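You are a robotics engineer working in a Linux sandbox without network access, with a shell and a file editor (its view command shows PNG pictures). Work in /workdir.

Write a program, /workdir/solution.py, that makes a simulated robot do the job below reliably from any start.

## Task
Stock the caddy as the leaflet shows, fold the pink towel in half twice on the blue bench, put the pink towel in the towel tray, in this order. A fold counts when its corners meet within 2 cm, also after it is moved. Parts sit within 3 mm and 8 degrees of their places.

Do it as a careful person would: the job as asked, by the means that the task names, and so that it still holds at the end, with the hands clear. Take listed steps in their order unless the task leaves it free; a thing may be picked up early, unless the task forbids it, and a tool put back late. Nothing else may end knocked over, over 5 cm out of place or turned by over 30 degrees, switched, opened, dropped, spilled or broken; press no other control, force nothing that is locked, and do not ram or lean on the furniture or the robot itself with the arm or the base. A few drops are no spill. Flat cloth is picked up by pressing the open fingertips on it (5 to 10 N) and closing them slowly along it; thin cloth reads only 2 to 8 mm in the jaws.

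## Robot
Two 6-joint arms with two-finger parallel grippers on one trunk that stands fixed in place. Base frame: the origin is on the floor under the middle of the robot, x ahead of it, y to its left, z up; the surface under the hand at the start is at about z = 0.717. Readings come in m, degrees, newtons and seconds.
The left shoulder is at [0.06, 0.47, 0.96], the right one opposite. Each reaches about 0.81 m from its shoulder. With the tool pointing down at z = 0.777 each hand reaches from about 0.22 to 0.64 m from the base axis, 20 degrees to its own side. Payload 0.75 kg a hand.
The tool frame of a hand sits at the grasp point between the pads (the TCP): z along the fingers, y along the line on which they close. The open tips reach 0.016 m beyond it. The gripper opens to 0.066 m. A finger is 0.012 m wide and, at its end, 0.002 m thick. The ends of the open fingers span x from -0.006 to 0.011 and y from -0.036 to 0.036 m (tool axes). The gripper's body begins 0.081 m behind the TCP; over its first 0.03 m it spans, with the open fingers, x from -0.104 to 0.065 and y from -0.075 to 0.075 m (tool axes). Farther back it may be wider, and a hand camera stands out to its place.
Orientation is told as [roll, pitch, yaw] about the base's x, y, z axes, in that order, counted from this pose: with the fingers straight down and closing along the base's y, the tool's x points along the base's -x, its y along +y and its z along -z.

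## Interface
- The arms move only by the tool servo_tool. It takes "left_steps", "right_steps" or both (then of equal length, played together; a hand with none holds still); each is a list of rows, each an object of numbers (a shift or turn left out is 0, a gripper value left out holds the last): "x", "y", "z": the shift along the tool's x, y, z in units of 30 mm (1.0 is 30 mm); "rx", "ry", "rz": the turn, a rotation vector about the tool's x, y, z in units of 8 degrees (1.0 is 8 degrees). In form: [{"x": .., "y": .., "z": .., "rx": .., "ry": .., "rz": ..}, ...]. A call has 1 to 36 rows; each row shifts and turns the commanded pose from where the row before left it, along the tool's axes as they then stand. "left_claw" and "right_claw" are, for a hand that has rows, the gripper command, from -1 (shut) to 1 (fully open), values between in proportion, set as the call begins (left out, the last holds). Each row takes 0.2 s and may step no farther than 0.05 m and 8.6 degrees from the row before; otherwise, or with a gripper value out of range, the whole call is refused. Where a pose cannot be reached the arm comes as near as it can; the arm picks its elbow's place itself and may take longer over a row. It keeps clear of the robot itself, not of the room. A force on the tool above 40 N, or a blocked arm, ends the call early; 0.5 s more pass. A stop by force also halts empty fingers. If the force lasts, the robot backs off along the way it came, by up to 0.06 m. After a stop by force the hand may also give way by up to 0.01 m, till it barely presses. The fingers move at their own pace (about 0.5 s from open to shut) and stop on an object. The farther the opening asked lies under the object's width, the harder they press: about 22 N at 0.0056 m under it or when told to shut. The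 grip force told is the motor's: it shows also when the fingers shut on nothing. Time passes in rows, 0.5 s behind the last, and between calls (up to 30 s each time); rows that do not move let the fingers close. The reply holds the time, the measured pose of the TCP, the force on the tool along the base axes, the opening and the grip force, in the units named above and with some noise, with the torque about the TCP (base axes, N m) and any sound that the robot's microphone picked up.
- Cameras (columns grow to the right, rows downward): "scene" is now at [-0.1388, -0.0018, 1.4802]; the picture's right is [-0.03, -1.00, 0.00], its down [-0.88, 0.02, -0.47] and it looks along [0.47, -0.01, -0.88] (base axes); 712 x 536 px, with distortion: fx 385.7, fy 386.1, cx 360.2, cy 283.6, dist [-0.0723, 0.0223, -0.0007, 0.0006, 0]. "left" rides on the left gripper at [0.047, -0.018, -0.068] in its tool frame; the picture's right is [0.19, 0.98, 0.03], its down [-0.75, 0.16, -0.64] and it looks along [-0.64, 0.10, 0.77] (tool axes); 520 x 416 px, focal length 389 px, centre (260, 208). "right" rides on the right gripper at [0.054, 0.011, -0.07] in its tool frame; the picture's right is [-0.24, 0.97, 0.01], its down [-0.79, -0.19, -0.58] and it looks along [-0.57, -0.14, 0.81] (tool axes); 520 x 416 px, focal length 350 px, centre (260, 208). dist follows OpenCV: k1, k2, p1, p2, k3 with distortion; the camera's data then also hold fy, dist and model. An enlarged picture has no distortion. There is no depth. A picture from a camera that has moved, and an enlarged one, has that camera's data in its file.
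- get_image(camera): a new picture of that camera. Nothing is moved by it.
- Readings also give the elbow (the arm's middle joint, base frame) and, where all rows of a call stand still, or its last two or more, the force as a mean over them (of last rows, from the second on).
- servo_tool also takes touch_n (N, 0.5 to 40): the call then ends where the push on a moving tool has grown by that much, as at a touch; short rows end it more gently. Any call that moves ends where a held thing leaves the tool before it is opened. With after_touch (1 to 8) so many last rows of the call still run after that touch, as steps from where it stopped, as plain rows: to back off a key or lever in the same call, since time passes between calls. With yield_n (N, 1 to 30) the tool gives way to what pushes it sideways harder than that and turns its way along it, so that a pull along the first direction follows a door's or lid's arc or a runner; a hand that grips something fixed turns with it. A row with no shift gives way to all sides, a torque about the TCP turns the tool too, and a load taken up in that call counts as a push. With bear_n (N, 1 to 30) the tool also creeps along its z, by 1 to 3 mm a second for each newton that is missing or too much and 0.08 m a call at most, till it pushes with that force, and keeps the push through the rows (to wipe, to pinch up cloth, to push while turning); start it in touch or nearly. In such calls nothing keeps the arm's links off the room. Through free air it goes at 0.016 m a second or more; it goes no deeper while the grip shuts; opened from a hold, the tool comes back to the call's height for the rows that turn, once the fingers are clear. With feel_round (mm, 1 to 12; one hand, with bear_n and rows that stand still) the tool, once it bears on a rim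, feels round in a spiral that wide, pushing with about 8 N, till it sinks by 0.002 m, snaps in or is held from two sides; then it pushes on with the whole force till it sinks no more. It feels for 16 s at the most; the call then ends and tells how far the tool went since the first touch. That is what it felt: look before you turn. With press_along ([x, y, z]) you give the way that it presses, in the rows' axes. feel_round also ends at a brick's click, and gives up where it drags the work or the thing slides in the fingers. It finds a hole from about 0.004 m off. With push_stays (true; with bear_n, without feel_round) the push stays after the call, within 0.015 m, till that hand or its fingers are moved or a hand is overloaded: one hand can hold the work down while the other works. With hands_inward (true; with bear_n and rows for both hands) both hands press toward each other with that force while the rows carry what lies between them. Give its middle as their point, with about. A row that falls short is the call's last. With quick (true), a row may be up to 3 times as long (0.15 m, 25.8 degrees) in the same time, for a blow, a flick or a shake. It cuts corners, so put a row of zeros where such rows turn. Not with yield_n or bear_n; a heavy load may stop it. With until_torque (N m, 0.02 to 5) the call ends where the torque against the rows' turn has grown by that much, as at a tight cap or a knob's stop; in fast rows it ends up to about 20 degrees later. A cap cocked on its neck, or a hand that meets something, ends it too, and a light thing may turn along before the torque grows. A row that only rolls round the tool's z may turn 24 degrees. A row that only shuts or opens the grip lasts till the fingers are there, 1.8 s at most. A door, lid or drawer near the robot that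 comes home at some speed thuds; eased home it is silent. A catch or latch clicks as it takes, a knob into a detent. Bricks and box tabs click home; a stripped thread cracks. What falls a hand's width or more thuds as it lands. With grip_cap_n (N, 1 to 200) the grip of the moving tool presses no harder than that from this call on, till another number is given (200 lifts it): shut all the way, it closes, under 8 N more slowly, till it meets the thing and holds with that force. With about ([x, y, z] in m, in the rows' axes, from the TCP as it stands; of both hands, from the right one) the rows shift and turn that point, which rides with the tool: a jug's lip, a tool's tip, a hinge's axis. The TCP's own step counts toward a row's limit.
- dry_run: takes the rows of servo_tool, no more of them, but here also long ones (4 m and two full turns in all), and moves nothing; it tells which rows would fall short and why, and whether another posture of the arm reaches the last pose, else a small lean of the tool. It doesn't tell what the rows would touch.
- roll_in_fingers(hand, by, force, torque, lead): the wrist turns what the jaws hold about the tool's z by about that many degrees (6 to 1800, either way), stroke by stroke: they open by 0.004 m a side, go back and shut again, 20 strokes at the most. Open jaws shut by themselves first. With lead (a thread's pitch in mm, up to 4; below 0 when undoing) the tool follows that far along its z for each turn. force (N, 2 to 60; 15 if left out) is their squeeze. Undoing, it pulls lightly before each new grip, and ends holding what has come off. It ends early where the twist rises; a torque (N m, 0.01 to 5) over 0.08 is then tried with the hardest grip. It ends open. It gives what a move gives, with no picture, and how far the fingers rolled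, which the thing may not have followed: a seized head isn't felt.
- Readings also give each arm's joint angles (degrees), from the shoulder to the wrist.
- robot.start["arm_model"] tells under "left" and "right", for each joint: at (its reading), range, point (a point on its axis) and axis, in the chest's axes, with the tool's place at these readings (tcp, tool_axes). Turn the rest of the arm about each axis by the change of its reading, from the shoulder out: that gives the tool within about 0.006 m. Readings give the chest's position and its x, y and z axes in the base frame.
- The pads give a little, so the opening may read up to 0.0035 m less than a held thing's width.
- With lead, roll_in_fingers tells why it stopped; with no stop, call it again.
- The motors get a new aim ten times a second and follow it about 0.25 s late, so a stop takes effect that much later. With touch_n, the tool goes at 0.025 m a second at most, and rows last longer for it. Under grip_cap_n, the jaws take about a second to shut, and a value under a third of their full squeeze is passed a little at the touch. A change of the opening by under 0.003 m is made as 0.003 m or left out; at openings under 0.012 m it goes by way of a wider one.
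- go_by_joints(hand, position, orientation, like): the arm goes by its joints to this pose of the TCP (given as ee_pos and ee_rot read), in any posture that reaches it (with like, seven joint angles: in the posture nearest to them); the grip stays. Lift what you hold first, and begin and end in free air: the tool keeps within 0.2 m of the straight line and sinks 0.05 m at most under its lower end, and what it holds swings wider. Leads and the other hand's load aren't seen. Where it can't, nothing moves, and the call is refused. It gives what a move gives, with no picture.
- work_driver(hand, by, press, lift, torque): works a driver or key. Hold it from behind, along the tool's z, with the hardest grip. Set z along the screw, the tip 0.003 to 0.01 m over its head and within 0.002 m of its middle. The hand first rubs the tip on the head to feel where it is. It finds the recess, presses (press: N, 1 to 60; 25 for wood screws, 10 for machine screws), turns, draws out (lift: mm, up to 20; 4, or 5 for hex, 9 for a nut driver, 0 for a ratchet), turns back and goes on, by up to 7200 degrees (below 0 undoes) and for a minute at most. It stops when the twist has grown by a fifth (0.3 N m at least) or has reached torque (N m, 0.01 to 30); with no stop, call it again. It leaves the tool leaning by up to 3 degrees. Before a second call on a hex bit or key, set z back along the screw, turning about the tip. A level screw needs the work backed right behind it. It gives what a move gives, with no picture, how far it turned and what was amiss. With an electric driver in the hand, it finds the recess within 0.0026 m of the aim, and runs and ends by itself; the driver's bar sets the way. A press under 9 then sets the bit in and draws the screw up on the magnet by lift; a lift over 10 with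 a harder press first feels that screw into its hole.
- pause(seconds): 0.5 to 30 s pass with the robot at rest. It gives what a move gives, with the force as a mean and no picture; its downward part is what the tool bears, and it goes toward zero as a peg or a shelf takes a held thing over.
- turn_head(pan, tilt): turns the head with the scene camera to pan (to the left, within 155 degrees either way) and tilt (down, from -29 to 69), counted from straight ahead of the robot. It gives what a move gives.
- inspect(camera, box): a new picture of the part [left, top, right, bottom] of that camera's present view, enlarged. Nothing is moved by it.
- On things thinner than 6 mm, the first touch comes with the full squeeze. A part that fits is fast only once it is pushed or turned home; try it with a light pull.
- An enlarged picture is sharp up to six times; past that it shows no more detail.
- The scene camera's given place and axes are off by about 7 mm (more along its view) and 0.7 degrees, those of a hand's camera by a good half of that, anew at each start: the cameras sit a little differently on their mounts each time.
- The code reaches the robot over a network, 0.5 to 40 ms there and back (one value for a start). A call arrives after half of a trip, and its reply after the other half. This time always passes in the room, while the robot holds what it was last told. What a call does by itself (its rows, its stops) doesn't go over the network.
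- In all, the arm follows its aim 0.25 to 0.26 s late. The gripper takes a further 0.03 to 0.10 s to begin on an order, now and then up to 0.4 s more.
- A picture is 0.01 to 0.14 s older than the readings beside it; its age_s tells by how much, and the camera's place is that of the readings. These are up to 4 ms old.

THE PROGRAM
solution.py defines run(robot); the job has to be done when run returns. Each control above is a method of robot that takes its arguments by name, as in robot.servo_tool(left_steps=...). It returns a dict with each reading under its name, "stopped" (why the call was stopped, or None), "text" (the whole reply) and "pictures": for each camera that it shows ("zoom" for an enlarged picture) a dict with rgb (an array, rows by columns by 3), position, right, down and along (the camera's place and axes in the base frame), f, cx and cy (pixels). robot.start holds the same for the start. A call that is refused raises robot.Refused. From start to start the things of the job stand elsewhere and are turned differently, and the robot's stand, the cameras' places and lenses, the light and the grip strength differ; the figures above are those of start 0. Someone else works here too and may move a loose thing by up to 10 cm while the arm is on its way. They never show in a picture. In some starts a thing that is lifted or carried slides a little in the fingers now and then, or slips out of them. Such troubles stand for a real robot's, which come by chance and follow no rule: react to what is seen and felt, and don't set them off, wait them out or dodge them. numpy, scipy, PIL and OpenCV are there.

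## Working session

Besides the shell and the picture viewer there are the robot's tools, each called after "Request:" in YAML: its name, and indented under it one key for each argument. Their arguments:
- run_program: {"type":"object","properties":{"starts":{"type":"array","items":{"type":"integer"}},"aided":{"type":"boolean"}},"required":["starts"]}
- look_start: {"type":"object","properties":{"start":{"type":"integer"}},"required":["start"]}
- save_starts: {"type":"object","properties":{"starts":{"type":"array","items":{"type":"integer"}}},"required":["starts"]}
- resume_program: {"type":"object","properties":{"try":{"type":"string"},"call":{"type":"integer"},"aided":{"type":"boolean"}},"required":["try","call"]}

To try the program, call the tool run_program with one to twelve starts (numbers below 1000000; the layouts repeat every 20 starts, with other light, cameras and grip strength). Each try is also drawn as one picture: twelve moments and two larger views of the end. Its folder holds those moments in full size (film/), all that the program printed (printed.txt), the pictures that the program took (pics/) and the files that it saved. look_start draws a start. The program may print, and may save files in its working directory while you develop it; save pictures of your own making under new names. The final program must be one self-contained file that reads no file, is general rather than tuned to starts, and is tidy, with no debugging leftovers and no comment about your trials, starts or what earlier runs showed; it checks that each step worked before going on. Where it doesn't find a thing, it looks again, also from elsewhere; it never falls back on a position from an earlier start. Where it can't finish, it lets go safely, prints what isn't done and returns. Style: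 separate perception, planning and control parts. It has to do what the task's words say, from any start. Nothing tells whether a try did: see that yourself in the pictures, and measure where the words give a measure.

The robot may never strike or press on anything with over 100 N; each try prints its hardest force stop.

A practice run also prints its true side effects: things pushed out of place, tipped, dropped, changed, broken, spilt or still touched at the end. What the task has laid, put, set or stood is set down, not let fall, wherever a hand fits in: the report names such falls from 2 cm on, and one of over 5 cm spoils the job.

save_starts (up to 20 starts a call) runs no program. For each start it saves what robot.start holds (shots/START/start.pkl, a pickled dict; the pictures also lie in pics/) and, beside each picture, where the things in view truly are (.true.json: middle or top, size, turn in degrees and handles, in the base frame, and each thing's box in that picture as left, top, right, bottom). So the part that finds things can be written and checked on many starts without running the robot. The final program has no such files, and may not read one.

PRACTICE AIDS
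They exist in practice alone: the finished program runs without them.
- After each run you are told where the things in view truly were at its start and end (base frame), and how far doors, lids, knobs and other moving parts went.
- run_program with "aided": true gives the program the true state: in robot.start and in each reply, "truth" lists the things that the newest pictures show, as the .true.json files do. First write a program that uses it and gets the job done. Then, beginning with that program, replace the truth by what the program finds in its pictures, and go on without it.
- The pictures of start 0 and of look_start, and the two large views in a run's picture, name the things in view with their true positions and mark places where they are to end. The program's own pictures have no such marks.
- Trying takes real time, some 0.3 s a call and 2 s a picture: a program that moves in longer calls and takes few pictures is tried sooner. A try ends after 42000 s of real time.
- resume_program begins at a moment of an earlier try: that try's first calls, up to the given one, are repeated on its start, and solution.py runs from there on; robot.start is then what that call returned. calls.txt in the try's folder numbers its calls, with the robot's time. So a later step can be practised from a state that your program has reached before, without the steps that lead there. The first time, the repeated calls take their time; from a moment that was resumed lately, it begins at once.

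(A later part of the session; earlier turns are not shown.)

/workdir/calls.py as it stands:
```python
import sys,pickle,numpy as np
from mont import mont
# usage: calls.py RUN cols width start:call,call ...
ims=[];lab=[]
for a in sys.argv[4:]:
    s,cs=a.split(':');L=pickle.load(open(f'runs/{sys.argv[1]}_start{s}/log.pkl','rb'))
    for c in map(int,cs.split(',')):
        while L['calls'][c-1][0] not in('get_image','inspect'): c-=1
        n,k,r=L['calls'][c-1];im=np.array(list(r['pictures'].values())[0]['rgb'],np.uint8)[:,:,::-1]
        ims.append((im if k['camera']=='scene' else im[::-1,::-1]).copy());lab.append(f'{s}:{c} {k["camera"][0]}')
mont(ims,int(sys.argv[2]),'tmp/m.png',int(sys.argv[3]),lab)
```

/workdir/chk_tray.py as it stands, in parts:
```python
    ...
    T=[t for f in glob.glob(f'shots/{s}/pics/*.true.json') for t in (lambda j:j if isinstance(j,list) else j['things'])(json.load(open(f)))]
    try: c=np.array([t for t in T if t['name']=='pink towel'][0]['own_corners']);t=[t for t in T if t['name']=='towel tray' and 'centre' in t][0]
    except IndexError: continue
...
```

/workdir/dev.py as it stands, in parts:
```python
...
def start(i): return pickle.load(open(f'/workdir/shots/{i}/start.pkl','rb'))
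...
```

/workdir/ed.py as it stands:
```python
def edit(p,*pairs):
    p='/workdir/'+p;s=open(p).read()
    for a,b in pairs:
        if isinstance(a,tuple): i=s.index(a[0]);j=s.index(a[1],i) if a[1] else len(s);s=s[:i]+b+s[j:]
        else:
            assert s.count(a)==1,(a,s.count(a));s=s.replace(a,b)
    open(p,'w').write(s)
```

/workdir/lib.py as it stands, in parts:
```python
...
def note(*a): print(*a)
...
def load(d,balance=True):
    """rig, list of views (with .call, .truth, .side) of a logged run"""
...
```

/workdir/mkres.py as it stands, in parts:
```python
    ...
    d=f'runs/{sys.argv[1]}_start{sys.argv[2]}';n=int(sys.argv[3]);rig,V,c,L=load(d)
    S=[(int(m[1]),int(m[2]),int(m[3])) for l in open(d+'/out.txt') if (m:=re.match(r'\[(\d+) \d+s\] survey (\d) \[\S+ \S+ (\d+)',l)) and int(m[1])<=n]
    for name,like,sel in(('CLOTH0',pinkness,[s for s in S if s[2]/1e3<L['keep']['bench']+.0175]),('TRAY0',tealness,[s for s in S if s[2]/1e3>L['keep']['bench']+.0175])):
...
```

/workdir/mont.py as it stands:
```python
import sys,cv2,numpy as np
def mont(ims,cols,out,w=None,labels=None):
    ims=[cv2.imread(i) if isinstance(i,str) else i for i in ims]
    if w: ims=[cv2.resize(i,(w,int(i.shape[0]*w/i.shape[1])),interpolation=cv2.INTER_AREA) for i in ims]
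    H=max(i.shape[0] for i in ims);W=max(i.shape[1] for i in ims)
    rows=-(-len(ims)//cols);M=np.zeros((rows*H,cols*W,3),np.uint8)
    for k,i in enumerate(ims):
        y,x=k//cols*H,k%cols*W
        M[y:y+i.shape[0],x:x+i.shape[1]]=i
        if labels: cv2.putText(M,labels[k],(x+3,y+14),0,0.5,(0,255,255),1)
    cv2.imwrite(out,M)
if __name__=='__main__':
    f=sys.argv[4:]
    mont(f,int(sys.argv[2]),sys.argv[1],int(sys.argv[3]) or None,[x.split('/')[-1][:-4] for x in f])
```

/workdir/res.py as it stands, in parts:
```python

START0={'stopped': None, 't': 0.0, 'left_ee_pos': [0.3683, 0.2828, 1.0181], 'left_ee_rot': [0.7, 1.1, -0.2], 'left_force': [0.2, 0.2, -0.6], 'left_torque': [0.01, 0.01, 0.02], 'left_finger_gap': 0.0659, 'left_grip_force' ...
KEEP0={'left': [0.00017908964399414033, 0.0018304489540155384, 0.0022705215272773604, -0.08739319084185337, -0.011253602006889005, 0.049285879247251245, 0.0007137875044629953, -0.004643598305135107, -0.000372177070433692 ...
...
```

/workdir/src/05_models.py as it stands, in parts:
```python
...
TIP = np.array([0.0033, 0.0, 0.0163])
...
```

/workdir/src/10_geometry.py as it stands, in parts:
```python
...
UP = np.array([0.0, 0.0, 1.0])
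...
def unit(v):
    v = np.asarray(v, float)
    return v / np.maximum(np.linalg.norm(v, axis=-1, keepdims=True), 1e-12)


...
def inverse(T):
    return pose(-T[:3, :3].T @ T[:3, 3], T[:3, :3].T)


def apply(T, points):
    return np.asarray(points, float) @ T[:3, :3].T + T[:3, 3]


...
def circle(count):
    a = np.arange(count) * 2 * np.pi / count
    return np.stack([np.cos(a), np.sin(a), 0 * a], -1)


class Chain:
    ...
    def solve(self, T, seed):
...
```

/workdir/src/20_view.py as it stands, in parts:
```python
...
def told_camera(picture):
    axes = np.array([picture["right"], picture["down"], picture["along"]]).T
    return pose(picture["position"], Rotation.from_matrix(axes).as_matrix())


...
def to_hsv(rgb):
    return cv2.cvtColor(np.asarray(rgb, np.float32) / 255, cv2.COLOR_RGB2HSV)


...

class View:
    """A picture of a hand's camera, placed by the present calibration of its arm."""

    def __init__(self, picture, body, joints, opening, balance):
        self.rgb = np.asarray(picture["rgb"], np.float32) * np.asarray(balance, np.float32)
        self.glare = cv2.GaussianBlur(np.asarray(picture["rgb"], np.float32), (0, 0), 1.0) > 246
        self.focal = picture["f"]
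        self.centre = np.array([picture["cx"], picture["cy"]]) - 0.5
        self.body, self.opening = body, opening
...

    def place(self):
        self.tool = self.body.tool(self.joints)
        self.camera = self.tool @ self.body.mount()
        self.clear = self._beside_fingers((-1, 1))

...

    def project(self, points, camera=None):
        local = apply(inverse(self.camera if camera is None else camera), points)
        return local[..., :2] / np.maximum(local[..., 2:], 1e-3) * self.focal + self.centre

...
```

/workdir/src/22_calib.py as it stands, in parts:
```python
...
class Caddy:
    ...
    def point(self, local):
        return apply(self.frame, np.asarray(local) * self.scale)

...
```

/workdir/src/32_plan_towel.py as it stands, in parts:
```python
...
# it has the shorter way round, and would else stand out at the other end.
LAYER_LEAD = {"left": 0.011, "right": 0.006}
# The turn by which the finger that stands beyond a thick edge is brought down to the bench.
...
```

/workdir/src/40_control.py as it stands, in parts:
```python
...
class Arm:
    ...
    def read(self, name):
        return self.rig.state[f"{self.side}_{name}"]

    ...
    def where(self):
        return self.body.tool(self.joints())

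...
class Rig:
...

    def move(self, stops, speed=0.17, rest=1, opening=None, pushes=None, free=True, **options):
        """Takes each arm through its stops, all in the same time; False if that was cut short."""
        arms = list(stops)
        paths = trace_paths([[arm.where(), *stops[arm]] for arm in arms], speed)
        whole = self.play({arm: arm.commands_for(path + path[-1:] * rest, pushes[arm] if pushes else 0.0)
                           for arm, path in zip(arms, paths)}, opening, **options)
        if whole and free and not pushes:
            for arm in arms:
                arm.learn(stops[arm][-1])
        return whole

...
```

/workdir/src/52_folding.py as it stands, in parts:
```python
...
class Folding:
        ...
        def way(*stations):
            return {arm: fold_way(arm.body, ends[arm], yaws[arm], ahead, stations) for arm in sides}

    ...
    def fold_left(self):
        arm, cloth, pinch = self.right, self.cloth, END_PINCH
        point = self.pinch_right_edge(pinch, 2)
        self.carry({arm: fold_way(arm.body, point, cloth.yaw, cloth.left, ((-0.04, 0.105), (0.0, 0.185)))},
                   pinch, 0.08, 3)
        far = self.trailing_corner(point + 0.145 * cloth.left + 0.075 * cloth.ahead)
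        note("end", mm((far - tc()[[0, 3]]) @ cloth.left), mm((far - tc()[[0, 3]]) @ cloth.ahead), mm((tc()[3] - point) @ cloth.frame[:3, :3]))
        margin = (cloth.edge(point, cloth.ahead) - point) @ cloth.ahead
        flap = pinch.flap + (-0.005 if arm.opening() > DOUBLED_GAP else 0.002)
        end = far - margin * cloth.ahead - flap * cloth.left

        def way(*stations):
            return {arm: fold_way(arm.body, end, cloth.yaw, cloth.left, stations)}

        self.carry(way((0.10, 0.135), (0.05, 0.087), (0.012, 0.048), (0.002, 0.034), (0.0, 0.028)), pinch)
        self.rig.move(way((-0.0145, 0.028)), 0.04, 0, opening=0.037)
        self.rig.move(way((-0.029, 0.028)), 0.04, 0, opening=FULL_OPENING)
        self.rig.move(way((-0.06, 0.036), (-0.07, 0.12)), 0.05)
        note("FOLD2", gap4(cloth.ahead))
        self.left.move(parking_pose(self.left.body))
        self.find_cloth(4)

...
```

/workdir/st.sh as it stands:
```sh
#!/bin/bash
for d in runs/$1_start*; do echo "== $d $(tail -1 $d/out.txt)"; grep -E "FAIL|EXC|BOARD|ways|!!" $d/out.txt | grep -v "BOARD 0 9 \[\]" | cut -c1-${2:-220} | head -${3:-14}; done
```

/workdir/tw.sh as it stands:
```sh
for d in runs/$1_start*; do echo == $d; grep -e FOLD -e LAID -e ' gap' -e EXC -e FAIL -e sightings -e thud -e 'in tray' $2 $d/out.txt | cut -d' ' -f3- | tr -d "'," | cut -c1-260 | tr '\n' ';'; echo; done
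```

Request:
run_program:
  starts: [20,23,26,29,30,31,32,34]
  aided: true

```text
start 20: the program ran to its end; ended at 570 s after 388 calls; force stops 0; side effects: none; picture: runs/042_start20/film.png
truly, at the start (base frame, m): mouthwash beaker middle [0.434, 0.26, 0.76], turned -88.0 degrees; polish tub middle [0.4, 0.427, 0.746], turned 99.0 degrees; brushing timer middle [0.434, 0.386, 0.76], turned 143.0 degrees; microbrush tube middle [0.345, 0.469, 0.757], turned -87.0 degrees; mixing pot middle [0.302, 0.408, 0.743], turned -8.0 degrees; mixing pot middle [0.276, 0.317, 0.743], turned 96.0 degrees; varnish bottle middle [0.354, 0.378, 0.755], turned -130.0 degrees; varnish bottle middle [0.366, 0.258, 0.755], turned -88.0 degrees; floss dispenser middle [0.32, 0.334, 0.748], turned 26.0 degrees; pink towel middle [0.467, 0.018, 0.72], its own corners [[0.307, 0.171, 0.72], [0.315, -0.131, 0.721], [0.619, -0.129, 0.72], [0.611, 0.174, 0.72]], 100% lying open; blue bench top [0.592, 0.018, 0.717], turned -88.0 degrees; towel tray top [0.433, -0.288, 0.721], turned -81.0 degrees; hygiene set-up board middle [0.435, 0.347, 0.721], turned -88.0 degrees; hygiene caddy middle [0.541, 0.351, 0.737], turned -88.0 degrees; towel tray middle [0.433, -0.288, 0.728], turned -81.0 degrees
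truly, at the end (base frame, m): mouthwash beaker middle [0.562, 0.427, 0.768], turned -59.0 degrees; polish tub middle [0.567, 0.365, 0.754], turned 131.0 degrees; brushing timer middle [0.571, 0.313, 0.767], turned 115.0 degrees; microbrush tube middle [0.572, 0.268, 0.764], turned -105.0 degrees; mixing pot middle [0.511, 0.264, 0.751], turned -76.0 degrees; mixing pot middle [0.51, 0.309, 0.751], turned 148.0 degrees; varnish bottle middle [0.507, 0.35, 0.762], turned 162.0 degrees; varnish bottle middle [0.505, 0.39, 0.762], turned 14.0 degrees; floss dispenser middle [0.501, 0.432, 0.756], turned -88.0 degrees; pink towel middle [0.433, -0.294, 0.735], its own corners [[0.498, -0.214, 0.73], [0.498, -0.214, 0.737], [0.502, -0.228, 0.744], [0.495, -0.219, 0.724]], 26% lying open; blue bench top [0.592, 0.018, 0.717], turned -88.0 degrees; towel tray top [0.433, -0.288, 0.721], turned -81.0 degrees; hygiene set-up board middle [0.435, 0.347, 0.721], turned -88.0 degrees; towel tray middle [0.433, -0.288, 0.728], turned -81.0 degrees; hygiene caddy middle [0.541, 0.351, 0.737], turned -88.0 degrees

start 23: the program ran to its end; ended at 545 s after 370 calls; force stops 0; side effects: none; picture: runs/042_start23/film.png
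truly, at the start (base frame, m): mouthwash beaker middle [0.449, 0.209, 0.762], turned -92.0 degrees; polish tub middle [0.454, 0.369, 0.746], turned -102.0 degrees; brushing timer middle [0.441, 0.284, 0.761], turned -85.0 degrees; microbrush tube middle [0.308, 0.36, 0.758], turned -91.0 degrees; mixing pot middle [0.312, 0.407, 0.743], turned 78.0 degrees; mixing pot middle [0.326, 0.269, 0.743], turned -132.0 degrees; varnish bottle middle [0.36, 0.401, 0.756], turned 126.0 degrees; varnish bottle middle [0.383, 0.212, 0.756], turned -92.0 degrees; floss dispenser middle [0.35, 0.339, 0.748], turned 95.0 degrees; pink towel middle [0.464, -0.04, 0.719], its own corners [[0.316, 0.125, 0.719], [0.301, -0.177, 0.72], [0.603, -0.199, 0.719], [0.619, 0.104, 0.719]], 100% lying open; blue bench top [0.588, -0.05, 0.716], turned -92.0 degrees; towel tray top [0.455, -0.35, 0.72], turned -104.0 degrees; hygiene set-up board middle [0.458, 0.29, 0.72], turned -92.0 degrees; hygiene caddy middle [0.563, 0.286, 0.737], turned -92.0 degrees; towel tray middle [0.455, -0.35, 0.727], turned -104.0 degrees
truly, at the end (base frame, m): mouthwash beaker middle [0.593, 0.367, 0.771], turned -73.0 degrees; polish tub middle [0.593, 0.3, 0.755], turned -104.0 degrees; brushing timer middle [0.593, 0.241, 0.77], turned -107.0 degrees; microbrush tube middle [0.59, 0.191, 0.767], turned -77.0 degrees; mixing pot middle [0.524, 0.194, 0.752], turned -7.0 degrees; mixing pot middle [0.526, 0.242, 0.752], turned -62.0 degrees; varnish bottle middle [0.526, 0.288, 0.764], turned 135.0 degrees; varnish bottle middle [0.527, 0.331, 0.764], turned -125.0 degrees; floss dispenser middle [0.527, 0.378, 0.757], turned 87.0 degrees; pink towel middle [0.453, -0.353, 0.734], its own corners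 [[0.536, -0.31, 0.729], [0.537, -0.296, 0.733], [0.539, -0.313, 0.74], [0.54, -0.313, 0.723]], 26% lying open; blue bench top [0.588, -0.05, 0.716], turned -92.0 degrees; towel tray top [0.455, -0.35, 0.72], turned -104.0 degrees; towel tray middle [0.455, -0.35, 0.727], turned -104.0 degrees; hygiene set-up board middle [0.458, 0.29, 0.72], turned -92.0 degrees

start 26: the program ran to its end; ended at 556 s after 380 calls; force stops 0; side effects: none; picture: runs/042_start26/film.png
truly, at the start (base frame, m): mouthwash beaker middle [0.455, 0.164, 0.762], turned -81.0 degrees; polish tub middle [0.43, 0.322, 0.747], turned 38.0 degrees; brushing timer middle [0.468, 0.26, 0.761], turned -66.0 degrees; microbrush tube middle [0.325, 0.316, 0.758], turned -142.0 degrees; mixing pot middle [0.271, 0.274, 0.744], turned 16.0 degrees; mixing pot middle [0.348, 0.254, 0.744], turned 83.0 degrees; varnish bottle middle [0.29, 0.2, 0.756], turned 160.0 degrees; varnish bottle middle [0.385, 0.153, 0.756], turned -81.0 degrees; floss dispenser middle [0.287, 0.234, 0.749], turned 3.0 degrees; pink towel middle [0.517, -0.073, 0.721], its own corners [[0.34, 0.06, 0.721], [0.383, -0.239, 0.722], [0.684, -0.202, 0.721], [0.642, 0.097, 0.721]], 100% lying open; blue bench top [0.641, -0.06, 0.718], turned -81.0 degrees; towel tray top [0.501, -0.406, 0.722], turned -85.0 degrees; hygiene set-up board middle [0.447, 0.25, 0.722], turned -81.0 degrees; hygiene caddy middle [0.558, 0.267, 0.738], turned -81.0 degrees; towel tray middle [0.501, -0.406, 0.728], turned -85.0 degrees
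truly, at the end (base frame, m): mouthwash beaker middle [0.57, 0.347, 0.77], turned -52.0 degrees; polish tub middle [0.582, 0.284, 0.755], turned 35.0 degrees; brushing timer middle [0.593, 0.232, 0.769], turned -67.0 degrees; microbrush tube middle [0.6, 0.185, 0.766], turned -163.0 degrees; mixing pot middle [0.539, 0.175, 0.752], turned -5.0 degrees; mixing pot middle [0.532, 0.22, 0.752], turned -169.0 degrees; varnish bottle middle [0.523, 0.262, 0.764], turned 130.0 degrees; varnish bottle middle [0.517, 0.301, 0.764], turned 37.0 degrees; floss dispenser middle [0.508, 0.345, 0.757], turned 98.0 degrees; pink towel middle [0.497, -0.402, 0.736], its own corners [[0.563, -0.323, 0.731], [0.564, -0.326, 0.737], [0.563, -0.338, 0.743], [0.559, -0.325, 0.725]], 27% lying open; blue bench top [0.641, -0.06, 0.718], turned -81.0 degrees; towel tray top [0.501, -0.406, 0.722], turned -85.0 degrees; towel tray middle [0.501, -0.406, 0.728], turned -85.0 degrees; hygiene set-up board middle [0.448, 0.25, 0.722], turned -81.0 degrees

start 29: the program ran to its end; ended at 697 s after 456 calls; force stops 0; side effects: none; picture: runs/042_start29/film.png
truly, at the start (base frame, m): mouthwash beaker middle [0.441, 0.334, 0.757], turned -88.0 degrees; polish tub middle [0.426, 0.525, 0.743], turned 96.0 degrees; brushing timer middle [0.366, 0.446, 0.756], turned 171.0 degrees; microbrush tube middle [0.453, 0.445, 0.753], turned 159.0 degrees; mixing pot middle [0.277, 0.51, 0.74], turned -166.0 degrees; mixing pot middle [0.316, 0.305, 0.74], turned -60.0 degrees; varnish bottle middle [0.355, 0.507, 0.751], turned 94.0 degrees; varnish bottle middle [0.366, 0.331, 0.751], turned -88.0 degrees; floss dispenser middle [0.283, 0.402, 0.745], turned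 162.0 degrees; pink towel middle [0.477, 0.089, 0.718], its own corners [[0.315, 0.241, 0.718], [0.325, -0.061, 0.719], [0.629, -0.058, 0.718], [0.619, 0.245, 0.718]], 100% lying open; blue bench top [0.601, 0.089, 0.715], turned -88.0 degrees; hygiene set-up board middle [0.443, 0.418, 0.719], turned -88.0 degrees; towel tray middle [0.489, -0.211, 0.726], turned -110.0 degrees; hygiene caddy middle [0.561, 0.422, 0.734], turned -88.0 degrees
truly, at the end (base frame, m): mouthwash beaker middle [0.582, 0.496, 0.765], turned -67.0 degrees; polish tub middle [0.586, 0.436, 0.75], turned 76.0 degrees; brushing timer middle [0.59, 0.385, 0.764], turned 133.0 degrees; microbrush tube middle [0.592, 0.34, 0.761], turned 140.0 degrees; mixing pot middle [0.533, 0.337, 0.748], turned 95.0 degrees; mixing pot middle [0.532, 0.381, 0.748], turned 2.0 degrees; varnish bottle middle [0.527, 0.459, 0.759], turned 28.0 degrees; varnish bottle middle [0.528, 0.421, 0.759], turned -145.0 degrees; floss dispenser middle [0.522, 0.501, 0.752], turned -88.0 degrees; pink towel middle [0.474, -0.211, 0.732], its own corners [[0.545, -0.159, 0.728], [0.544, -0.139, 0.729], [0.55, -0.152, 0.738], [0.549, -0.158, 0.722]], 26% lying open; blue bench top [0.601, 0.089, 0.715], turned -88.0 degrees; towel tray top [0.489, -0.211, 0.719], turned -110.0 degrees; hygiene set-up board middle [0.443, 0.418, 0.719], turned -88.0 degrees; hygiene caddy middle [0.561, 0.422, 0.734], turned -88.0 degrees

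start 30: the program ran to its end; ended at 570 s after 371 calls; force stops 0; side effects: none; picture: runs/042_start30/film.png
truly, at the start (base frame, m): mouthwash beaker middle [0.432, 0.282, 0.764], turned -89.0 degrees; polish tub middle [0.447, 0.37, 0.75], turned 130.0 degrees; brushing timer middle [0.362, 0.453, 0.763], turned 148.0 degrees; microbrush tube middle [0.357, 0.41, 0.76], turned -146.0 degrees; mixing pot middle [0.256, 0.431, 0.747], turned 135.0 degrees; mixing pot middle [0.288, 0.289, 0.747], turned 65.0 degrees; varnish bottle middle [0.322, 0.364, 0.758], turned 122.0 degrees; varnish bottle middle [0.281, 0.329, 0.758], turned -166.0 degrees; floss dispenser middle [0.391, 0.444, 0.751], turned -107.0 degrees; pink towel middle [0.462, 0.03, 0.724], its own corners [[0.304, 0.185, 0.724], [0.308, -0.117, 0.726], [0.611, -0.12, 0.724], [0.608, 0.183, 0.724]], 100% lying open; blue bench top [0.587, 0.027, 0.721], turned -89.0 degrees; towel tray top [0.587, -0.276, 0.725], turned -85.0 degrees; hygiene set-up board middle [0.435, 0.359, 0.725], turned -89.0 degrees; hygiene caddy middle [0.548, 0.362, 0.741], turned -89.0 degrees; towel tray middle [0.587, -0.276, 0.731], turned -85.0 degrees
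truly, at the end (base frame, m): mouthwash beaker middle [0.569, 0.436, 0.771], turned -57.0 degrees; polish tub middle [0.573, 0.375, 0.757], turned 131.0 degrees; brushing timer middle [0.576, 0.325, 0.77], turned 109.0 degrees; microbrush tube middle [0.577, 0.279, 0.768], turned 125.0 degrees; mixing pot middle [0.518, 0.278, 0.754], turned 56.0 degrees; mixing pot middle [0.517, 0.321, 0.754], turned 125.0 degrees; varnish bottle middle [0.515, 0.4, 0.766], turned 152.0 degrees; varnish bottle middle [0.516, 0.362, 0.766], turned 165.0 degrees; floss dispenser middle [0.51, 0.442, 0.759], turned -89.0 degrees; pink towel middle [0.59, -0.277, 0.739], its own corners [[0.666, -0.208, 0.734], [0.669, -0.212, 0.74], [0.672, -0.227, 0.748], [0.663, -0.21, 0.728]], 28% lying open; blue bench top [0.587, 0.027, 0.721], turned -89.0 degrees; towel tray top [0.587, -0.276, 0.725], turned -85.0 degrees; hygiene set-up board middle [0.435, 0.359, 0.725], turned -89.0 degrees; hygiene caddy middle [0.548, 0.362, 0.741], turned -89.0 degrees

start 31: the program ran to its end; ended at 533 s after 371 calls; force stops 0; side effects: none; picture: runs/042_start31/film.png
truly, at the start (base frame, m): mouthwash beaker middle [0.489, 0.267, 0.756], turned -99.0 degrees; polish tub middle [0.53, 0.44, 0.741], turned 136.0 degrees; brushing timer middle [0.468, 0.371, 0.755], turned -67.0 degrees; microbrush tube middle [0.477, 0.468, 0.752], turned 24.0 degrees; mixing pot middle [0.383, 0.471, 0.738], turned -112.0 degrees; mixing pot middle [0.363, 0.281, 0.738], turned -83.0 degrees; varnish bottle middle [0.423, 0.375, 0.75], turned -24.0 degrees; varnish bottle middle [0.424, 0.277, 0.75], turned -99.0 degrees; floss dispenser middle [0.375, 0.384, 0.743], turned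 -85.0 degrees; pink towel middle [0.477, 0.018, 0.714], its own corners [[0.348, 0.198, 0.714], [0.3, -0.1, 0.716], [0.599, -0.154, 0.714], [0.647, 0.145, 0.714]], 100% lying open; blue bench top [0.599, -0.005, 0.712], turned -99.0 degrees; towel tray top [0.449, -0.337, 0.716], turned -100.0 degrees; hygiene set-up board middle [0.506, 0.348, 0.716], turned -99.0 degrees; hygiene caddy middle [0.61, 0.332, 0.732], turned -99.0 degrees; towel tray middle [0.449, -0.337, 0.722], turned -100.0 degrees
truly, at the end (base frame, m): mouthwash beaker middle [0.645, 0.405, 0.764], turned -79.0 degrees; polish tub middle [0.638, 0.342, 0.749], turned 146.0 degrees; brushing timer middle [0.633, 0.288, 0.763], turned -97.0 degrees; microbrush tube middle [0.626, 0.242, 0.76], turned 4.0 degrees; mixing pot middle [0.565, 0.25, 0.746], turned -61.0 degrees; mixing pot middle [0.571, 0.296, 0.746], turned -13.0 degrees; varnish bottle middle [0.582, 0.378, 0.758], turned 55.0 degrees; varnish bottle middle [0.575, 0.339, 0.758], turned -19.0 degrees; floss dispenser middle [0.585, 0.421, 0.751], turned -99.0 degrees; pink towel middle [0.454, -0.333, 0.73], its own corners [[0.537, -0.286, 0.724], [0.534, -0.28, 0.73], [0.531, -0.29, 0.736], [0.537, -0.287, 0.718]], 23% lying open; blue bench top [0.599, -0.005, 0.712], turned -99.0 degrees; towel tray top [0.449, -0.337, 0.716], turned -100.0 degrees; towel tray middle [0.449, -0.337, 0.722], turned -100.0 degrees; hygiene set-up board middle [0.506, 0.348, 0.716], turned -99.0 degrees

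start 32: the program ran to its end; ended at 546 s after 374 calls; force stops 0; side effects: none; picture: runs/042_start32/film.png
truly, at the start (base frame, m): mouthwash beaker middle [0.45, 0.2, 0.756], turned -89.0 degrees; polish tub middle [0.441, 0.383, 0.74], turned 134.0 degrees; brushing timer middle [0.406, 0.274, 0.755], turned 62.0 degrees; microbrush tube middle [0.35, 0.375, 0.752], turned -81.0 degrees; mixing pot middle [0.297, 0.303, 0.737], turned 12.0 degrees; mixing pot middle [0.335, 0.212, 0.737], turned -79.0 degrees; varnish bottle middle [0.349, 0.298, 0.75], turned -125.0 degrees; varnish bottle middle [0.383, 0.198, 0.75], turned -89.0 degrees; floss dispenser middle [0.459, 0.295, 0.742], turned -85.0 degrees; pink towel middle [0.482, -0.05, 0.713], its own corners [[0.323, 0.104, 0.713], [0.329, -0.198, 0.714], [0.632, -0.198, 0.713], [0.627, 0.104, 0.713]], 100% lying open; blue bench top [0.607, -0.052, 0.71], turned -89.0 degrees; towel tray top [0.501, -0.331, 0.714], turned -90.0 degrees; hygiene set-up board middle [0.453, 0.279, 0.714], turned -89.0 degrees; hygiene caddy middle [0.559, 0.282, 0.731], turned -89.0 degrees; towel tray middle [0.501, -0.331, 0.721], turned -90.0 degrees
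truly, at the end (base frame, m): mouthwash beaker middle [0.583, 0.367, 0.765], turned -58.0 degrees; polish tub middle [0.587, 0.299, 0.749], turned 125.0 degrees; brushing timer middle [0.591, 0.24, 0.764], turned 53.0 degrees; microbrush tube middle [0.592, 0.189, 0.761], turned -121.0 degrees; mixing pot middle [0.526, 0.188, 0.746], turned -37.0 degrees; mixing pot middle [0.525, 0.237, 0.746], turned 1.0 degrees; varnish bottle middle [0.521, 0.282, 0.759], turned -175.0 degrees; varnish bottle middle [0.521, 0.326, 0.759], turned 14.0 degrees; floss dispenser middle [0.516, 0.372, 0.751], turned -89.0 degrees; pink towel middle [0.503, -0.329, 0.727], its own corners [[0.574, -0.266, 0.723], [0.571, -0.263, 0.729], [0.574, -0.273, 0.735], [0.572, -0.264, 0.717]], 25% lying open; blue bench top [0.607, -0.052, 0.71], turned -89.0 degrees; towel tray top [0.501, -0.331, 0.714], turned -90.0 degrees; towel tray middle [0.501, -0.331, 0.721], turned -90.0 degrees; hygiene set-up board middle [0.453, 0.279, 0.714], turned -89.0 degrees

start 34: the program ran to its end; ended at 591 s after 398 calls; force stops 0; side effects: none; picture: runs/042_start34/film.png
truly, at the start (base frame, m): mouthwash beaker middle [0.45, 0.255, 0.766], turned -83.0 degrees; polish tub middle [0.443, 0.421, 0.75], turned -3.0 degrees; brushing timer middle [0.421, 0.363, 0.765], turned 175.0 degrees; microbrush tube middle [0.369, 0.43, 0.762], turned 104.0 degrees; mixing pot middle [0.297, 0.424, 0.747], turned 100.0 degrees; mixing pot middle [0.335, 0.224, 0.747], turned 64.0 degrees; varnish bottle middle [0.344, 0.329, 0.76], turned 165.0 degrees; varnish bottle middle [0.377, 0.246, 0.76], turned -83.0 degrees; floss dispenser middle [0.288, 0.287, 0.752], turned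 54.0 degrees; pink towel middle [0.505, 0.011, 0.722], its own corners [[0.332, 0.15, 0.722], [0.366, -0.151, 0.723], [0.668, -0.123, 0.722], [0.635, 0.177, 0.722]], 100% lying open; blue bench top [0.629, 0.02, 0.719], turned -83.0 degrees; towel tray top [0.567, -0.314, 0.723], turned -80.0 degrees; hygiene set-up board middle [0.446, 0.336, 0.723], turned -83.0 degrees; hygiene caddy middle [0.561, 0.35, 0.74], turned -83.0 degrees
truly, at the end (base frame, m): mouthwash beaker middle [0.577, 0.436, 0.775], turned -58.0 degrees; polish tub middle [0.588, 0.368, 0.759], turned -98.0 degrees; brushing timer middle [0.597, 0.31, 0.774], turned 160.0 degrees; microbrush tube middle [0.603, 0.26, 0.77], turned 89.0 degrees; mixing pot middle [0.536, 0.251, 0.755], turned 26.0 degrees; mixing pot middle [0.531, 0.3, 0.755], turned 159.0 degrees; varnish bottle middle [0.519, 0.389, 0.768], turned -70.0 degrees; varnish bottle middle [0.524, 0.346, 0.768], turned -158.0 degrees; floss dispenser middle [0.509, 0.436, 0.761], turned 96.0 degrees; pink towel middle [0.563, -0.323, 0.736], its own corners [[0.61, -0.236, 0.731], [0.603, -0.227, 0.737], [0.62, -0.244, 0.744], [0.608, -0.235, 0.726]], 28% lying open; blue bench top [0.629, 0.02, 0.719], turned -83.0 degrees; towel tray top [0.567, -0.314, 0.723], turned -80.0 degrees; hygiene set-up board middle [0.446, 0.336, 0.723], turned -83.0 degrees; hygiene caddy middle [0.561, 0.35, 0.74], turned -83.0 degrees; towel tray middle [0.567, -0.314, 0.728], turned -80.0 degrees
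```

```bash
cd /workdir && ./st.sh 042 200 8; bash tw.sh 042 | cut -c1-220
```

```text
== runs/042_start20 [388 570s] wall 832.8 cpu 47.44
[52 84s] FAIL the mouthwash beaker is not where it was
[65 99s] BOARD 1 8 []
== runs/042_start23 [370 545s] wall 799.1 cpu 41.44
== runs/042_start26 [380 556s] wall 813.3 cpu 40.09
== runs/042_start29 [456 698s] wall 990.6 cpu 70.78
[181 248s] FAIL the varnish bottle does not sit in its hole
[194 266s] BOARD 5 4 [('orange', 96, [533, 443, 758])]
[200 291s] ways [(101, 376, [540, 468, 751], 70, 0.0), (354, 381, [524, 417, 761], 96, 0.0)]
[221 335s] ways [(427, 434, [492, 459, 736], 91, 0.0), (132, 443, [441, 437, 731], 76, 0.0)]
== runs/042_start30 [371 570s] wall 877 cpu 46.62
[325 486s] !! stopped in row 2 (right hand): the held thing left the tool; the commanded pose is now the measured one {}
== runs/042_start31 [371 533s] wall 773.2 cpu 38.44
== runs/042_start32 [374 546s] wall 840.7 cpu 39.97
[360 520s] !! stopped in row 2 (right hand): the held thing left the tool; the commanded pose is now the measured one {}
== runs/042_start34 [398 591s] wall 877.7 cpu 40.53
[329 478s] !! stopped in row 2 (right hand): the held thing left the tool; the commanded pose is now the measured one {}
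[331 481s] FAIL the towel is not in the hand
[384 563s] !! stopped in row 2 (right hand): the held thing left the tool; the commanded pose is now the measured one {}
== runs/042_start20
FAIL the mouthwash beaker is not where it was;sightings 14 6;gap [0.0045 0.004];FOLD1 [[-1 7 15] [2 10 13]];gap [0.0125];FOLD2 (x [2 1 2] y [7 11 -5] xy 16 3d 19);gap [0.0091];LAID (x [4 4 6] y [4 4 -10] xy 15 3d 23);in 
== runs/042_start23
sightings 12 6;gap [0.0056 0.0053];FOLD1 [[-3 8 11] [0 15 9]];gap [0.0062];FOLD2 (x [-4 -9 -3] y [7 18 3] xy 20 3d 23);gap [0.0087];LAID (x [-5 -7 -1] y [2 16 0] xy 17 3d 20);in tray [0 -9 -3] -35;
== runs/042_start26
sightings 15 5;gap [0.0043 0.004];FOLD1 [[-1 6 16] [3 10 12]];gap [0.0129];FOLD2 (x [3 4 -2] y [6 3 -12] xy 18 3d 22);gap [0.0089];LAID (x [4 5 3] y [2 -1 -13] xy 15 3d 23);in tray [-5 -1 -3] -32;
== runs/042_start29
FAIL the varnish bottle does not sit in its hole;sightings 11 6;gap [0.0043 0.0039];FOLD1 [[0 3 6] [-1 7 8]];gap [0.0111];FOLD2 (x [-1 -5 -3] y [2 18 0] xy 19 3d 20);gap [0.0166];LAID (x [-3 -13 -2] y [-3 15 6] xy 20 3d 
== runs/042_start30
sightings 14 5;gap [0.0038 0.0046];FOLD1 [[-2 4 16] [0 9 15]];gap [0.0065];FOLD2 (x [2 6 7] y [3 0 -14] xy 18 3d 26);gap [0.0084];LAID (x [3 6 9] y [2 -2 -17] xy 20 3d 28);in tray [9 -5 -3] -8;
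== runs/042_start31
sightings 13 7;gap [0.0045 0.0039];FOLD1 [[-1 8 5] [5 12 6]];gap [0.0066];FOLD2 (x [0 -6 -6] y [7 8 -5] xy 14 3d 20);gap [0.0087];LAID (x [0 -4 -5] y [1 6 -4] xy 10 3d 19);in tray [2 -2 -3] -38;
== runs/042_start32
sightings 13 7;gap [0.0041 0.004];FOLD1 [[0 8 5] [0 12 6]];gap [0.0103];FOLD2 (x [0 -5 -4] y [7 9 -7] xy 16 3d 20);gap [0.0094];LAID (x [2 -1 2] y [-2 1 -9] xy 10 3d 20);in tray [1 -2 -3] -33;
== runs/042_start34
sightings 14 4;gap [0.0039 0.004];FOLD1 [[-1 6 15] [-4 10 14]];gap [0.0058];FAIL the towel is not in the hand;gap [0.0065];FOLD2 (x [1 -2 7] y [2 16 -7] xy 25 3d 26);gap [0.0089];LAID (x [2 -4 10] y [-1 9 -11] xy 24 3d 2
```

```bash
cd /workdir && cat > an26.py <<'E'
import sys,re;from lib import *
for r in sys.argv[1:]:
    d='runs/'+r;rig,V,caddy,L=load(d);out=open(d+'/out.txt').read()
    n=lambda key:int(re.findall(r'\[(\d+) \d+s\] '+key,out)[-1])
    a,b=n('end '),n('FOLD2');gap=re.findall(r'gap \[(\S+)\]',out[:out.rindex('FOLD2')])[-1]
    print(r,gap,re.findall(r'\] end (.*)',out)[-1])
    row=[];ref=None
    for i in range(a-1,b):
        name,k,rep=L['calls'][i]
        t=[t for t in rep.get('truth') or [] if t['name']=='pink towel']
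        if not t or 'right_ee_pos' not in rep: continue
        rig.state=rep;c=np.array(t[0]['own_corners']);T=rig.right.where()
        if ref is None:
            t0=[t for t in L['start']['truth'] if t['name']=='pink towel'][0];c0=np.array(t0['own_corners']);Y=unit((c0[3]-c0[2])*[1,1,0]);X=np.cross(Y,UP);ref=c[3];M=np.array([X,Y,UP]).T
        f=lambda p:'%d,%d,%d'%tuple(np.round((p-ref)@M*1e3))
        if i>=b-5: print('   ',i+1,'tip',f(apply(T,TIP)),'| ob',f(c[3]),'ib',f(c[0]),'it',f(c[1]),'ot',f(c[2]))
E
python3 an26.py 042_start{20,23,26,29,30,31,32,34}
```

```text
042_start20 0.0125 [-5, 2] [6, 6] [74, 139, 2]
    349 tip -69,-41,30 | ob 0,0,0 ib 1,7,11 it -6,-56,66 ot -15,-75,52
    350 tip -68,-41,26 | ob 0,0,0 ib 1,7,9 it -4,-53,62 ot -14,-73,49
    351 tip -67,-26,26 | ob 0,0,0 ib 1,7,8 it -1,6,31 ot -10,-32,55
    352 tip -68,-11,27 | ob 0,0,0 ib 2,7,6 it 1,11,13 ot 2,-5,19
    353 tip -67,29,119 | ob 0,0,0 ib 2,7,6 it 1,11,13 ot 2,-5,18
042_start23 0.0062 [-3, 5] [7, 4] [72, 141, 1]
    331 tip -65,-46,33 | ob 1,0,0 ib -2,8,6 it -4,-30,72 ot -10,-73,49
    332 tip -65,-45,28 | ob 1,1,0 ib -2,9,6 it -6,-26,68 ot -9,-71,44
    333 tip -67,-31,27 | ob 0,1,0 ib -2,9,6 it -9,-1,51 ot -3,-11,47
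    334 tip -66,-17,27 | ob 1,1,0 ib -2,8,4 it -7,20,10 ot -2,4,16
    335 tip -65,23,115 | ob 1,1,0 ib -2,8,4 it -7,20,10 ot -2,4,16
042_start26 0.0129 [0, 6] [3, 3] [84, 136, 2]
    342 tip -70,-39,31 | ob -1,0,0 ib 2,7,11 it -9,-47,67 ot -24,-64,62
    343 tip -68,-36,26 | ob 0,1,0 ib 3,7,10 it -6,-41,62 ot -21,-59,58
    344 tip -71,-21,26 | ob -1,1,0 ib 3,7,8 it 2,2,24 ot -15,-36,55
    345 tip -68,-6,26 | ob 0,1,0 ib 3,7,6 it 4,2,14 ot -11,-29,49
    346 tip -66,32,117 | ob 0,1,0 ib 3,7,6 it 5,3,13 ot -3,-11,19
042_start29 0.0111 [-4, -2] [12, 12] [59, 144, 2]
    420 tip -56,-48,33 | ob 0,0,0 ib 0,2,6 it -18,-83,41 ot -17,-85,29
    421 tip -57,-45,26 | ob 0,0,0 ib 0,2,6 it -17,-78,36 ot -14,-81,25
    422 tip -57,-31,26 | ob 0,0,0 ib 0,2,6 it -7,6,38 ot -3,-3,33
    423 tip -56,-16,28 | ob 2,3,0 ib 2,5,5 it -1,22,8 ot 0,4,17
    424 tip -57,22,113 | ob 5,33,0 ib 4,35,5 it 1,51,8 ot 2,33,17
042_start30 0.0065 [0, 4] [9, 9] [73, 136, 0]
    335 tip -63,-49,34 | ob 0,1,0 ib 1,4,13 it -1,-40,69 ot -18,-90,46
    336 tip -62,-46,28 | ob 0,1,0 ib 2,4,11 it 0,-34,63 ot -17,-87,40
    337 tip -63,-31,27 | ob 0,1,0 ib 2,4,11 it 2,-7,41 ot 2,-20,44
    338 tip -62,-18,28 | ob 0,1,0 ib 2,4,6 it 6,1,13 ot 7,-13,21
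    339 tip -60,22,120 | ob 0,1,0 ib 2,4,6 it 6,1,13 ot 7,-13,21
042_start31 0.0066 [-4, 3] [7, 6] [75, 130, 2]
    333 tip -66,-50,31 | ob 0,0,0 ib 0,7,6 it -2,-61,60 ot -24,-89,29
    334 tip -67,-47,26 | ob 0,0,0 ib 0,7,6 it -3,-38,61 ot -24,-85,26
    335 tip -66,-33,25 | ob 0,0,0 ib 0,7,5 it -6,-6,43 ot -7,-14,42
    336 tip -66,-18,26 | ob 0,0,0 ib 0,7,6 it -5,8,12 ot -6,-5,18
    337 tip -64,21,116 | ob 0,0,0 ib 0,7,6 it -5,8,12 ot -6,-5,18
042_start32 0.0103 [-1, 5] [3, 3] [88, 129, 3]
    336 tip -70,-40,31 | ob 0,0,0 ib 0,7,5 it -17,-55,69 ot -24,-77,49
    337 tip -70,-38,26 | ob 0,0,0 ib 0,7,5 it -17,-52,64 ot -23,-75,44
    338 tip -71,-23,25 | ob 0,0,0 ib 0,7,5 it -7,9,17 ot -4,-8,26
    339 tip -71,-8,24 | ob 0,0,0 ib 0,7,6 it -5,9,11 ot -4,-7,18
    340 tip -68,30,115 | ob 0,0,0 ib 0,7,6 it -5,9,11 ot -4,-7,18
042_start34 0.0065 [1, 3] [0, 2] [84, 137, 2]
    362 tip -63,-50,33 | ob 0,0,0 ib 0,2,12 it -8,-34,79 ot -12,-85,51
    363 tip -64,-48,27 | ob 0,0,0 ib 1,2,10 it -11,-33,76 ot -14,-84,45
    364 tip -64,-35,28 | ob 0,0,0 ib 1,2,10 it -6,-5,54 ot 5,-17,43
    365 tip -63,-19,25 | ob 0,0,0 ib 1,2,5 it -2,16,11 ot 7,-7,18
    366 tip -65,22,115 | ob 0,0,0 ib 1,2,5 it -2,16,11 ot 7,-7,18
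```

```bash
cd /workdir && python3 - <<'E'
import pickle,re
for s in (20,23,26,29,30,31,32,34):
    d=f'/workdir/runs/042_start{s}';L=pickle.load(open(d+'/log.pkl','rb'));out=open(d+'/out.txt').read()
    b=int(re.findall(r'\[(\d+) \d+s\] FOLD2',out)[-1])
    if s==20: print([t for t in L['calls'][b-1][2]['truth'] if t['name']=='pink towel'])
    o=out[out.rindex('FOLD2'):];print(s,re.findall(r"'y', (\[.*?\])",o)[0],re.findall(r'survey \d \[.*?\] (\[.*?\])',o)[0],re.findall(r'edge (.*)',o)[0],b)
E
python3 calls.py 042 4 480 20:344,356,358 30:330,342,344 34:369,371
```

```text
[{'name': 'pink towel', 'centre': [0.387, -0.031, 0.73], 'corners': [[0.313, -0.103, 0.738], [0.463, -0.11, 0.731], [0.457, 0.047, 0.733], [0.312, 0.04, 0.748]], 'top_z': 0.752, 'own_corners': [[0.458, 0.043, 0.726], [0.457, 0.047, 0.733], [0.458, 0.031, 0.738], [0.456, 0.036, 0.72]], 'lies_open': 0.27}]
20 [7, 11, -5] [158, 162] 1 [-70, -140, -20] 353
23 [7, 18, 3] [156, 164] -2 [-70, -141, -17] 335
26 [6, 3, -12] [156, 156] 1 [-66, -135, -21] 346
29 [2, 18, 0] [167, 159] 0 [-49, -142, -19] 424
30 [3, 0, -14] [163, 154] 0 [-67, -135, -21] 339
31 [7, 8, -5] [152, 164] -3 [-63, -141, -20] 337
32 [7, 9, -7] [153, 157] 0 [-67, -137, -21] 340
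34 [2, 16, -7] [163, 163] 0 [-77, -137, -20] 366
```

View /workdir/tmp/m.png

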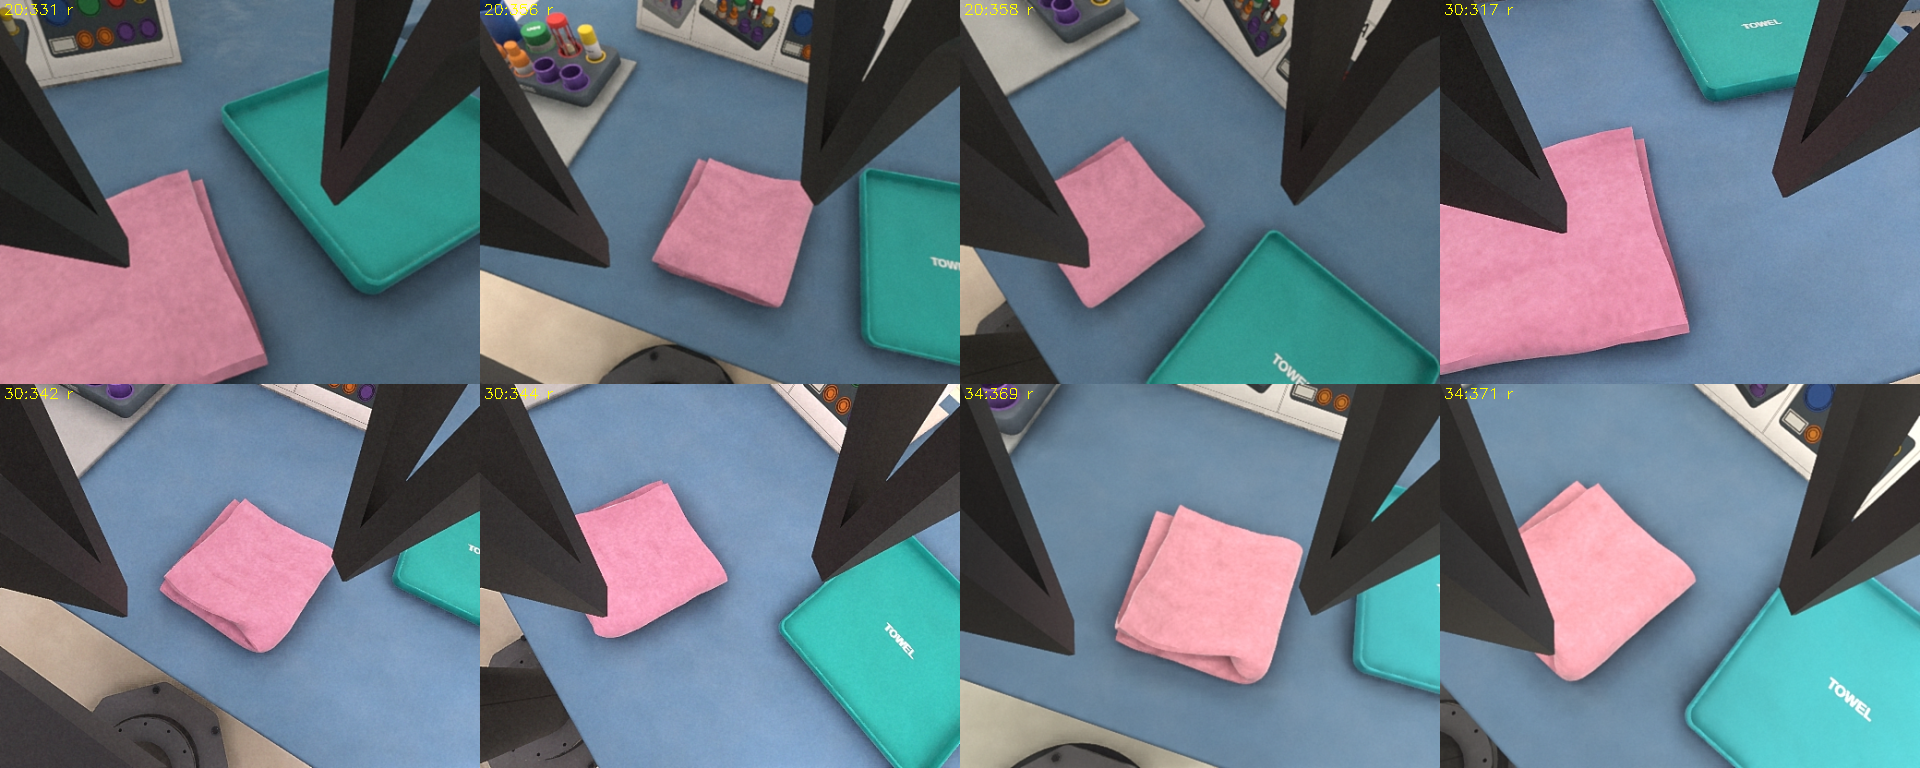

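```bash
cd /workdir && cat ex12.py && cat > /tmp/e.py <<'E'
from ed import edit
s=open('src/20_view.py').read()
a=s.index('class View:');b=s.index('    def project(')
tail=s[b:]
s=s[:a]+'''class Picture:
    """A picture without distortion, placed where the robot tells that its camera was."""

    def __init__(self, picture, balance=(1, 1, 1)):
        self.rgb = np.asarray(picture["rgb"], np.float32) * np.asarray(balance, np.float32)
        self.glare = cv2.GaussianBlur(np.asarray(picture["rgb"], np.float32), (0, 0), 1.0) > 246
        self.hsv = to_hsv(cv2.GaussianBlur(self.rgb, (0, 0), 0.7))
        self.focal = picture["f"]
        self.centre = np.array([picture["cx"], picture["cy"]]) - 0.5
        self.camera = told_camera(picture)
        self.clear = np.pad(np.ones_like(self.rgb[2:, 2:, 0]), 1)

'''+tail.rstrip('\n')+'''


class View(Picture):
    """A picture of a hand's camera, placed by the present calibration of its arm."""

    def __init__(self, picture, body, joints, opening, balance):
        super().__init__(picture, balance)
        self.body, self.opening = body, opening
        self.joints = body.chain.solve(self.camera @ inverse(body.told_mount), joints)
        self.place()

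'''+s[s.index('    def place(self)'):b]+'\n'
open('src/20_view.py','w').write(s)
edit('src/40_control.py',("""    def move(self, stops, speed=0.17""",'''    def look_from_head(self, point, radius):
        """An enlarged picture of the head's camera round a point."""
        whole = Picture(self.robot.start["pictures"]["scene"])
        pixels = np.clip(whole.project(point + radius * circle(8)), 0, whole.clear.shape[::-1])
        box = [int(value) for value in (*pixels.min(0), *pixels.max(0))]
        return Picture(self.robot.inspect(camera="scene", box=box)["pictures"]["zoom"])

    def move(self, stops, speed=0.17'''))
edit('src/52_folding.py',("""        self.rig.move(way((-0.0145, 0.028))""","""        self.rig.look_from_head(end - 0.03 * cloth.left, 0.15)
        self.rig.move(way((-0.0145, 0.028))"""),("""        note("FOLD2", gap4""","""        self.rig.look_from_head(end - 0.03 * cloth.left, 0.15)
        note("FOLD2", gap4"""))
edit('src/32_plan_towel.py',('{"left": 0.011, "right": 0.006}','{"left": 0.016, "right": 0.009}'))
E
PYTHONPATH=. python3 /tmp/e.py; ./build.sh ex12.py
```

```text
def run(robot):
    rig=Rig(robot)
    rig.right.move(parking_pose(rig.right.body))
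    S=Stocking(rig.left);S.measure()
    F=Folding(rig,S.caddy.board_height-BOARD_THICKNESS,S.parts());F.measure()
    KEEP['off']=at_height((F.cloth.corners-tc()).mean(0),0);F.measure=lambda:0
    F.run()
```

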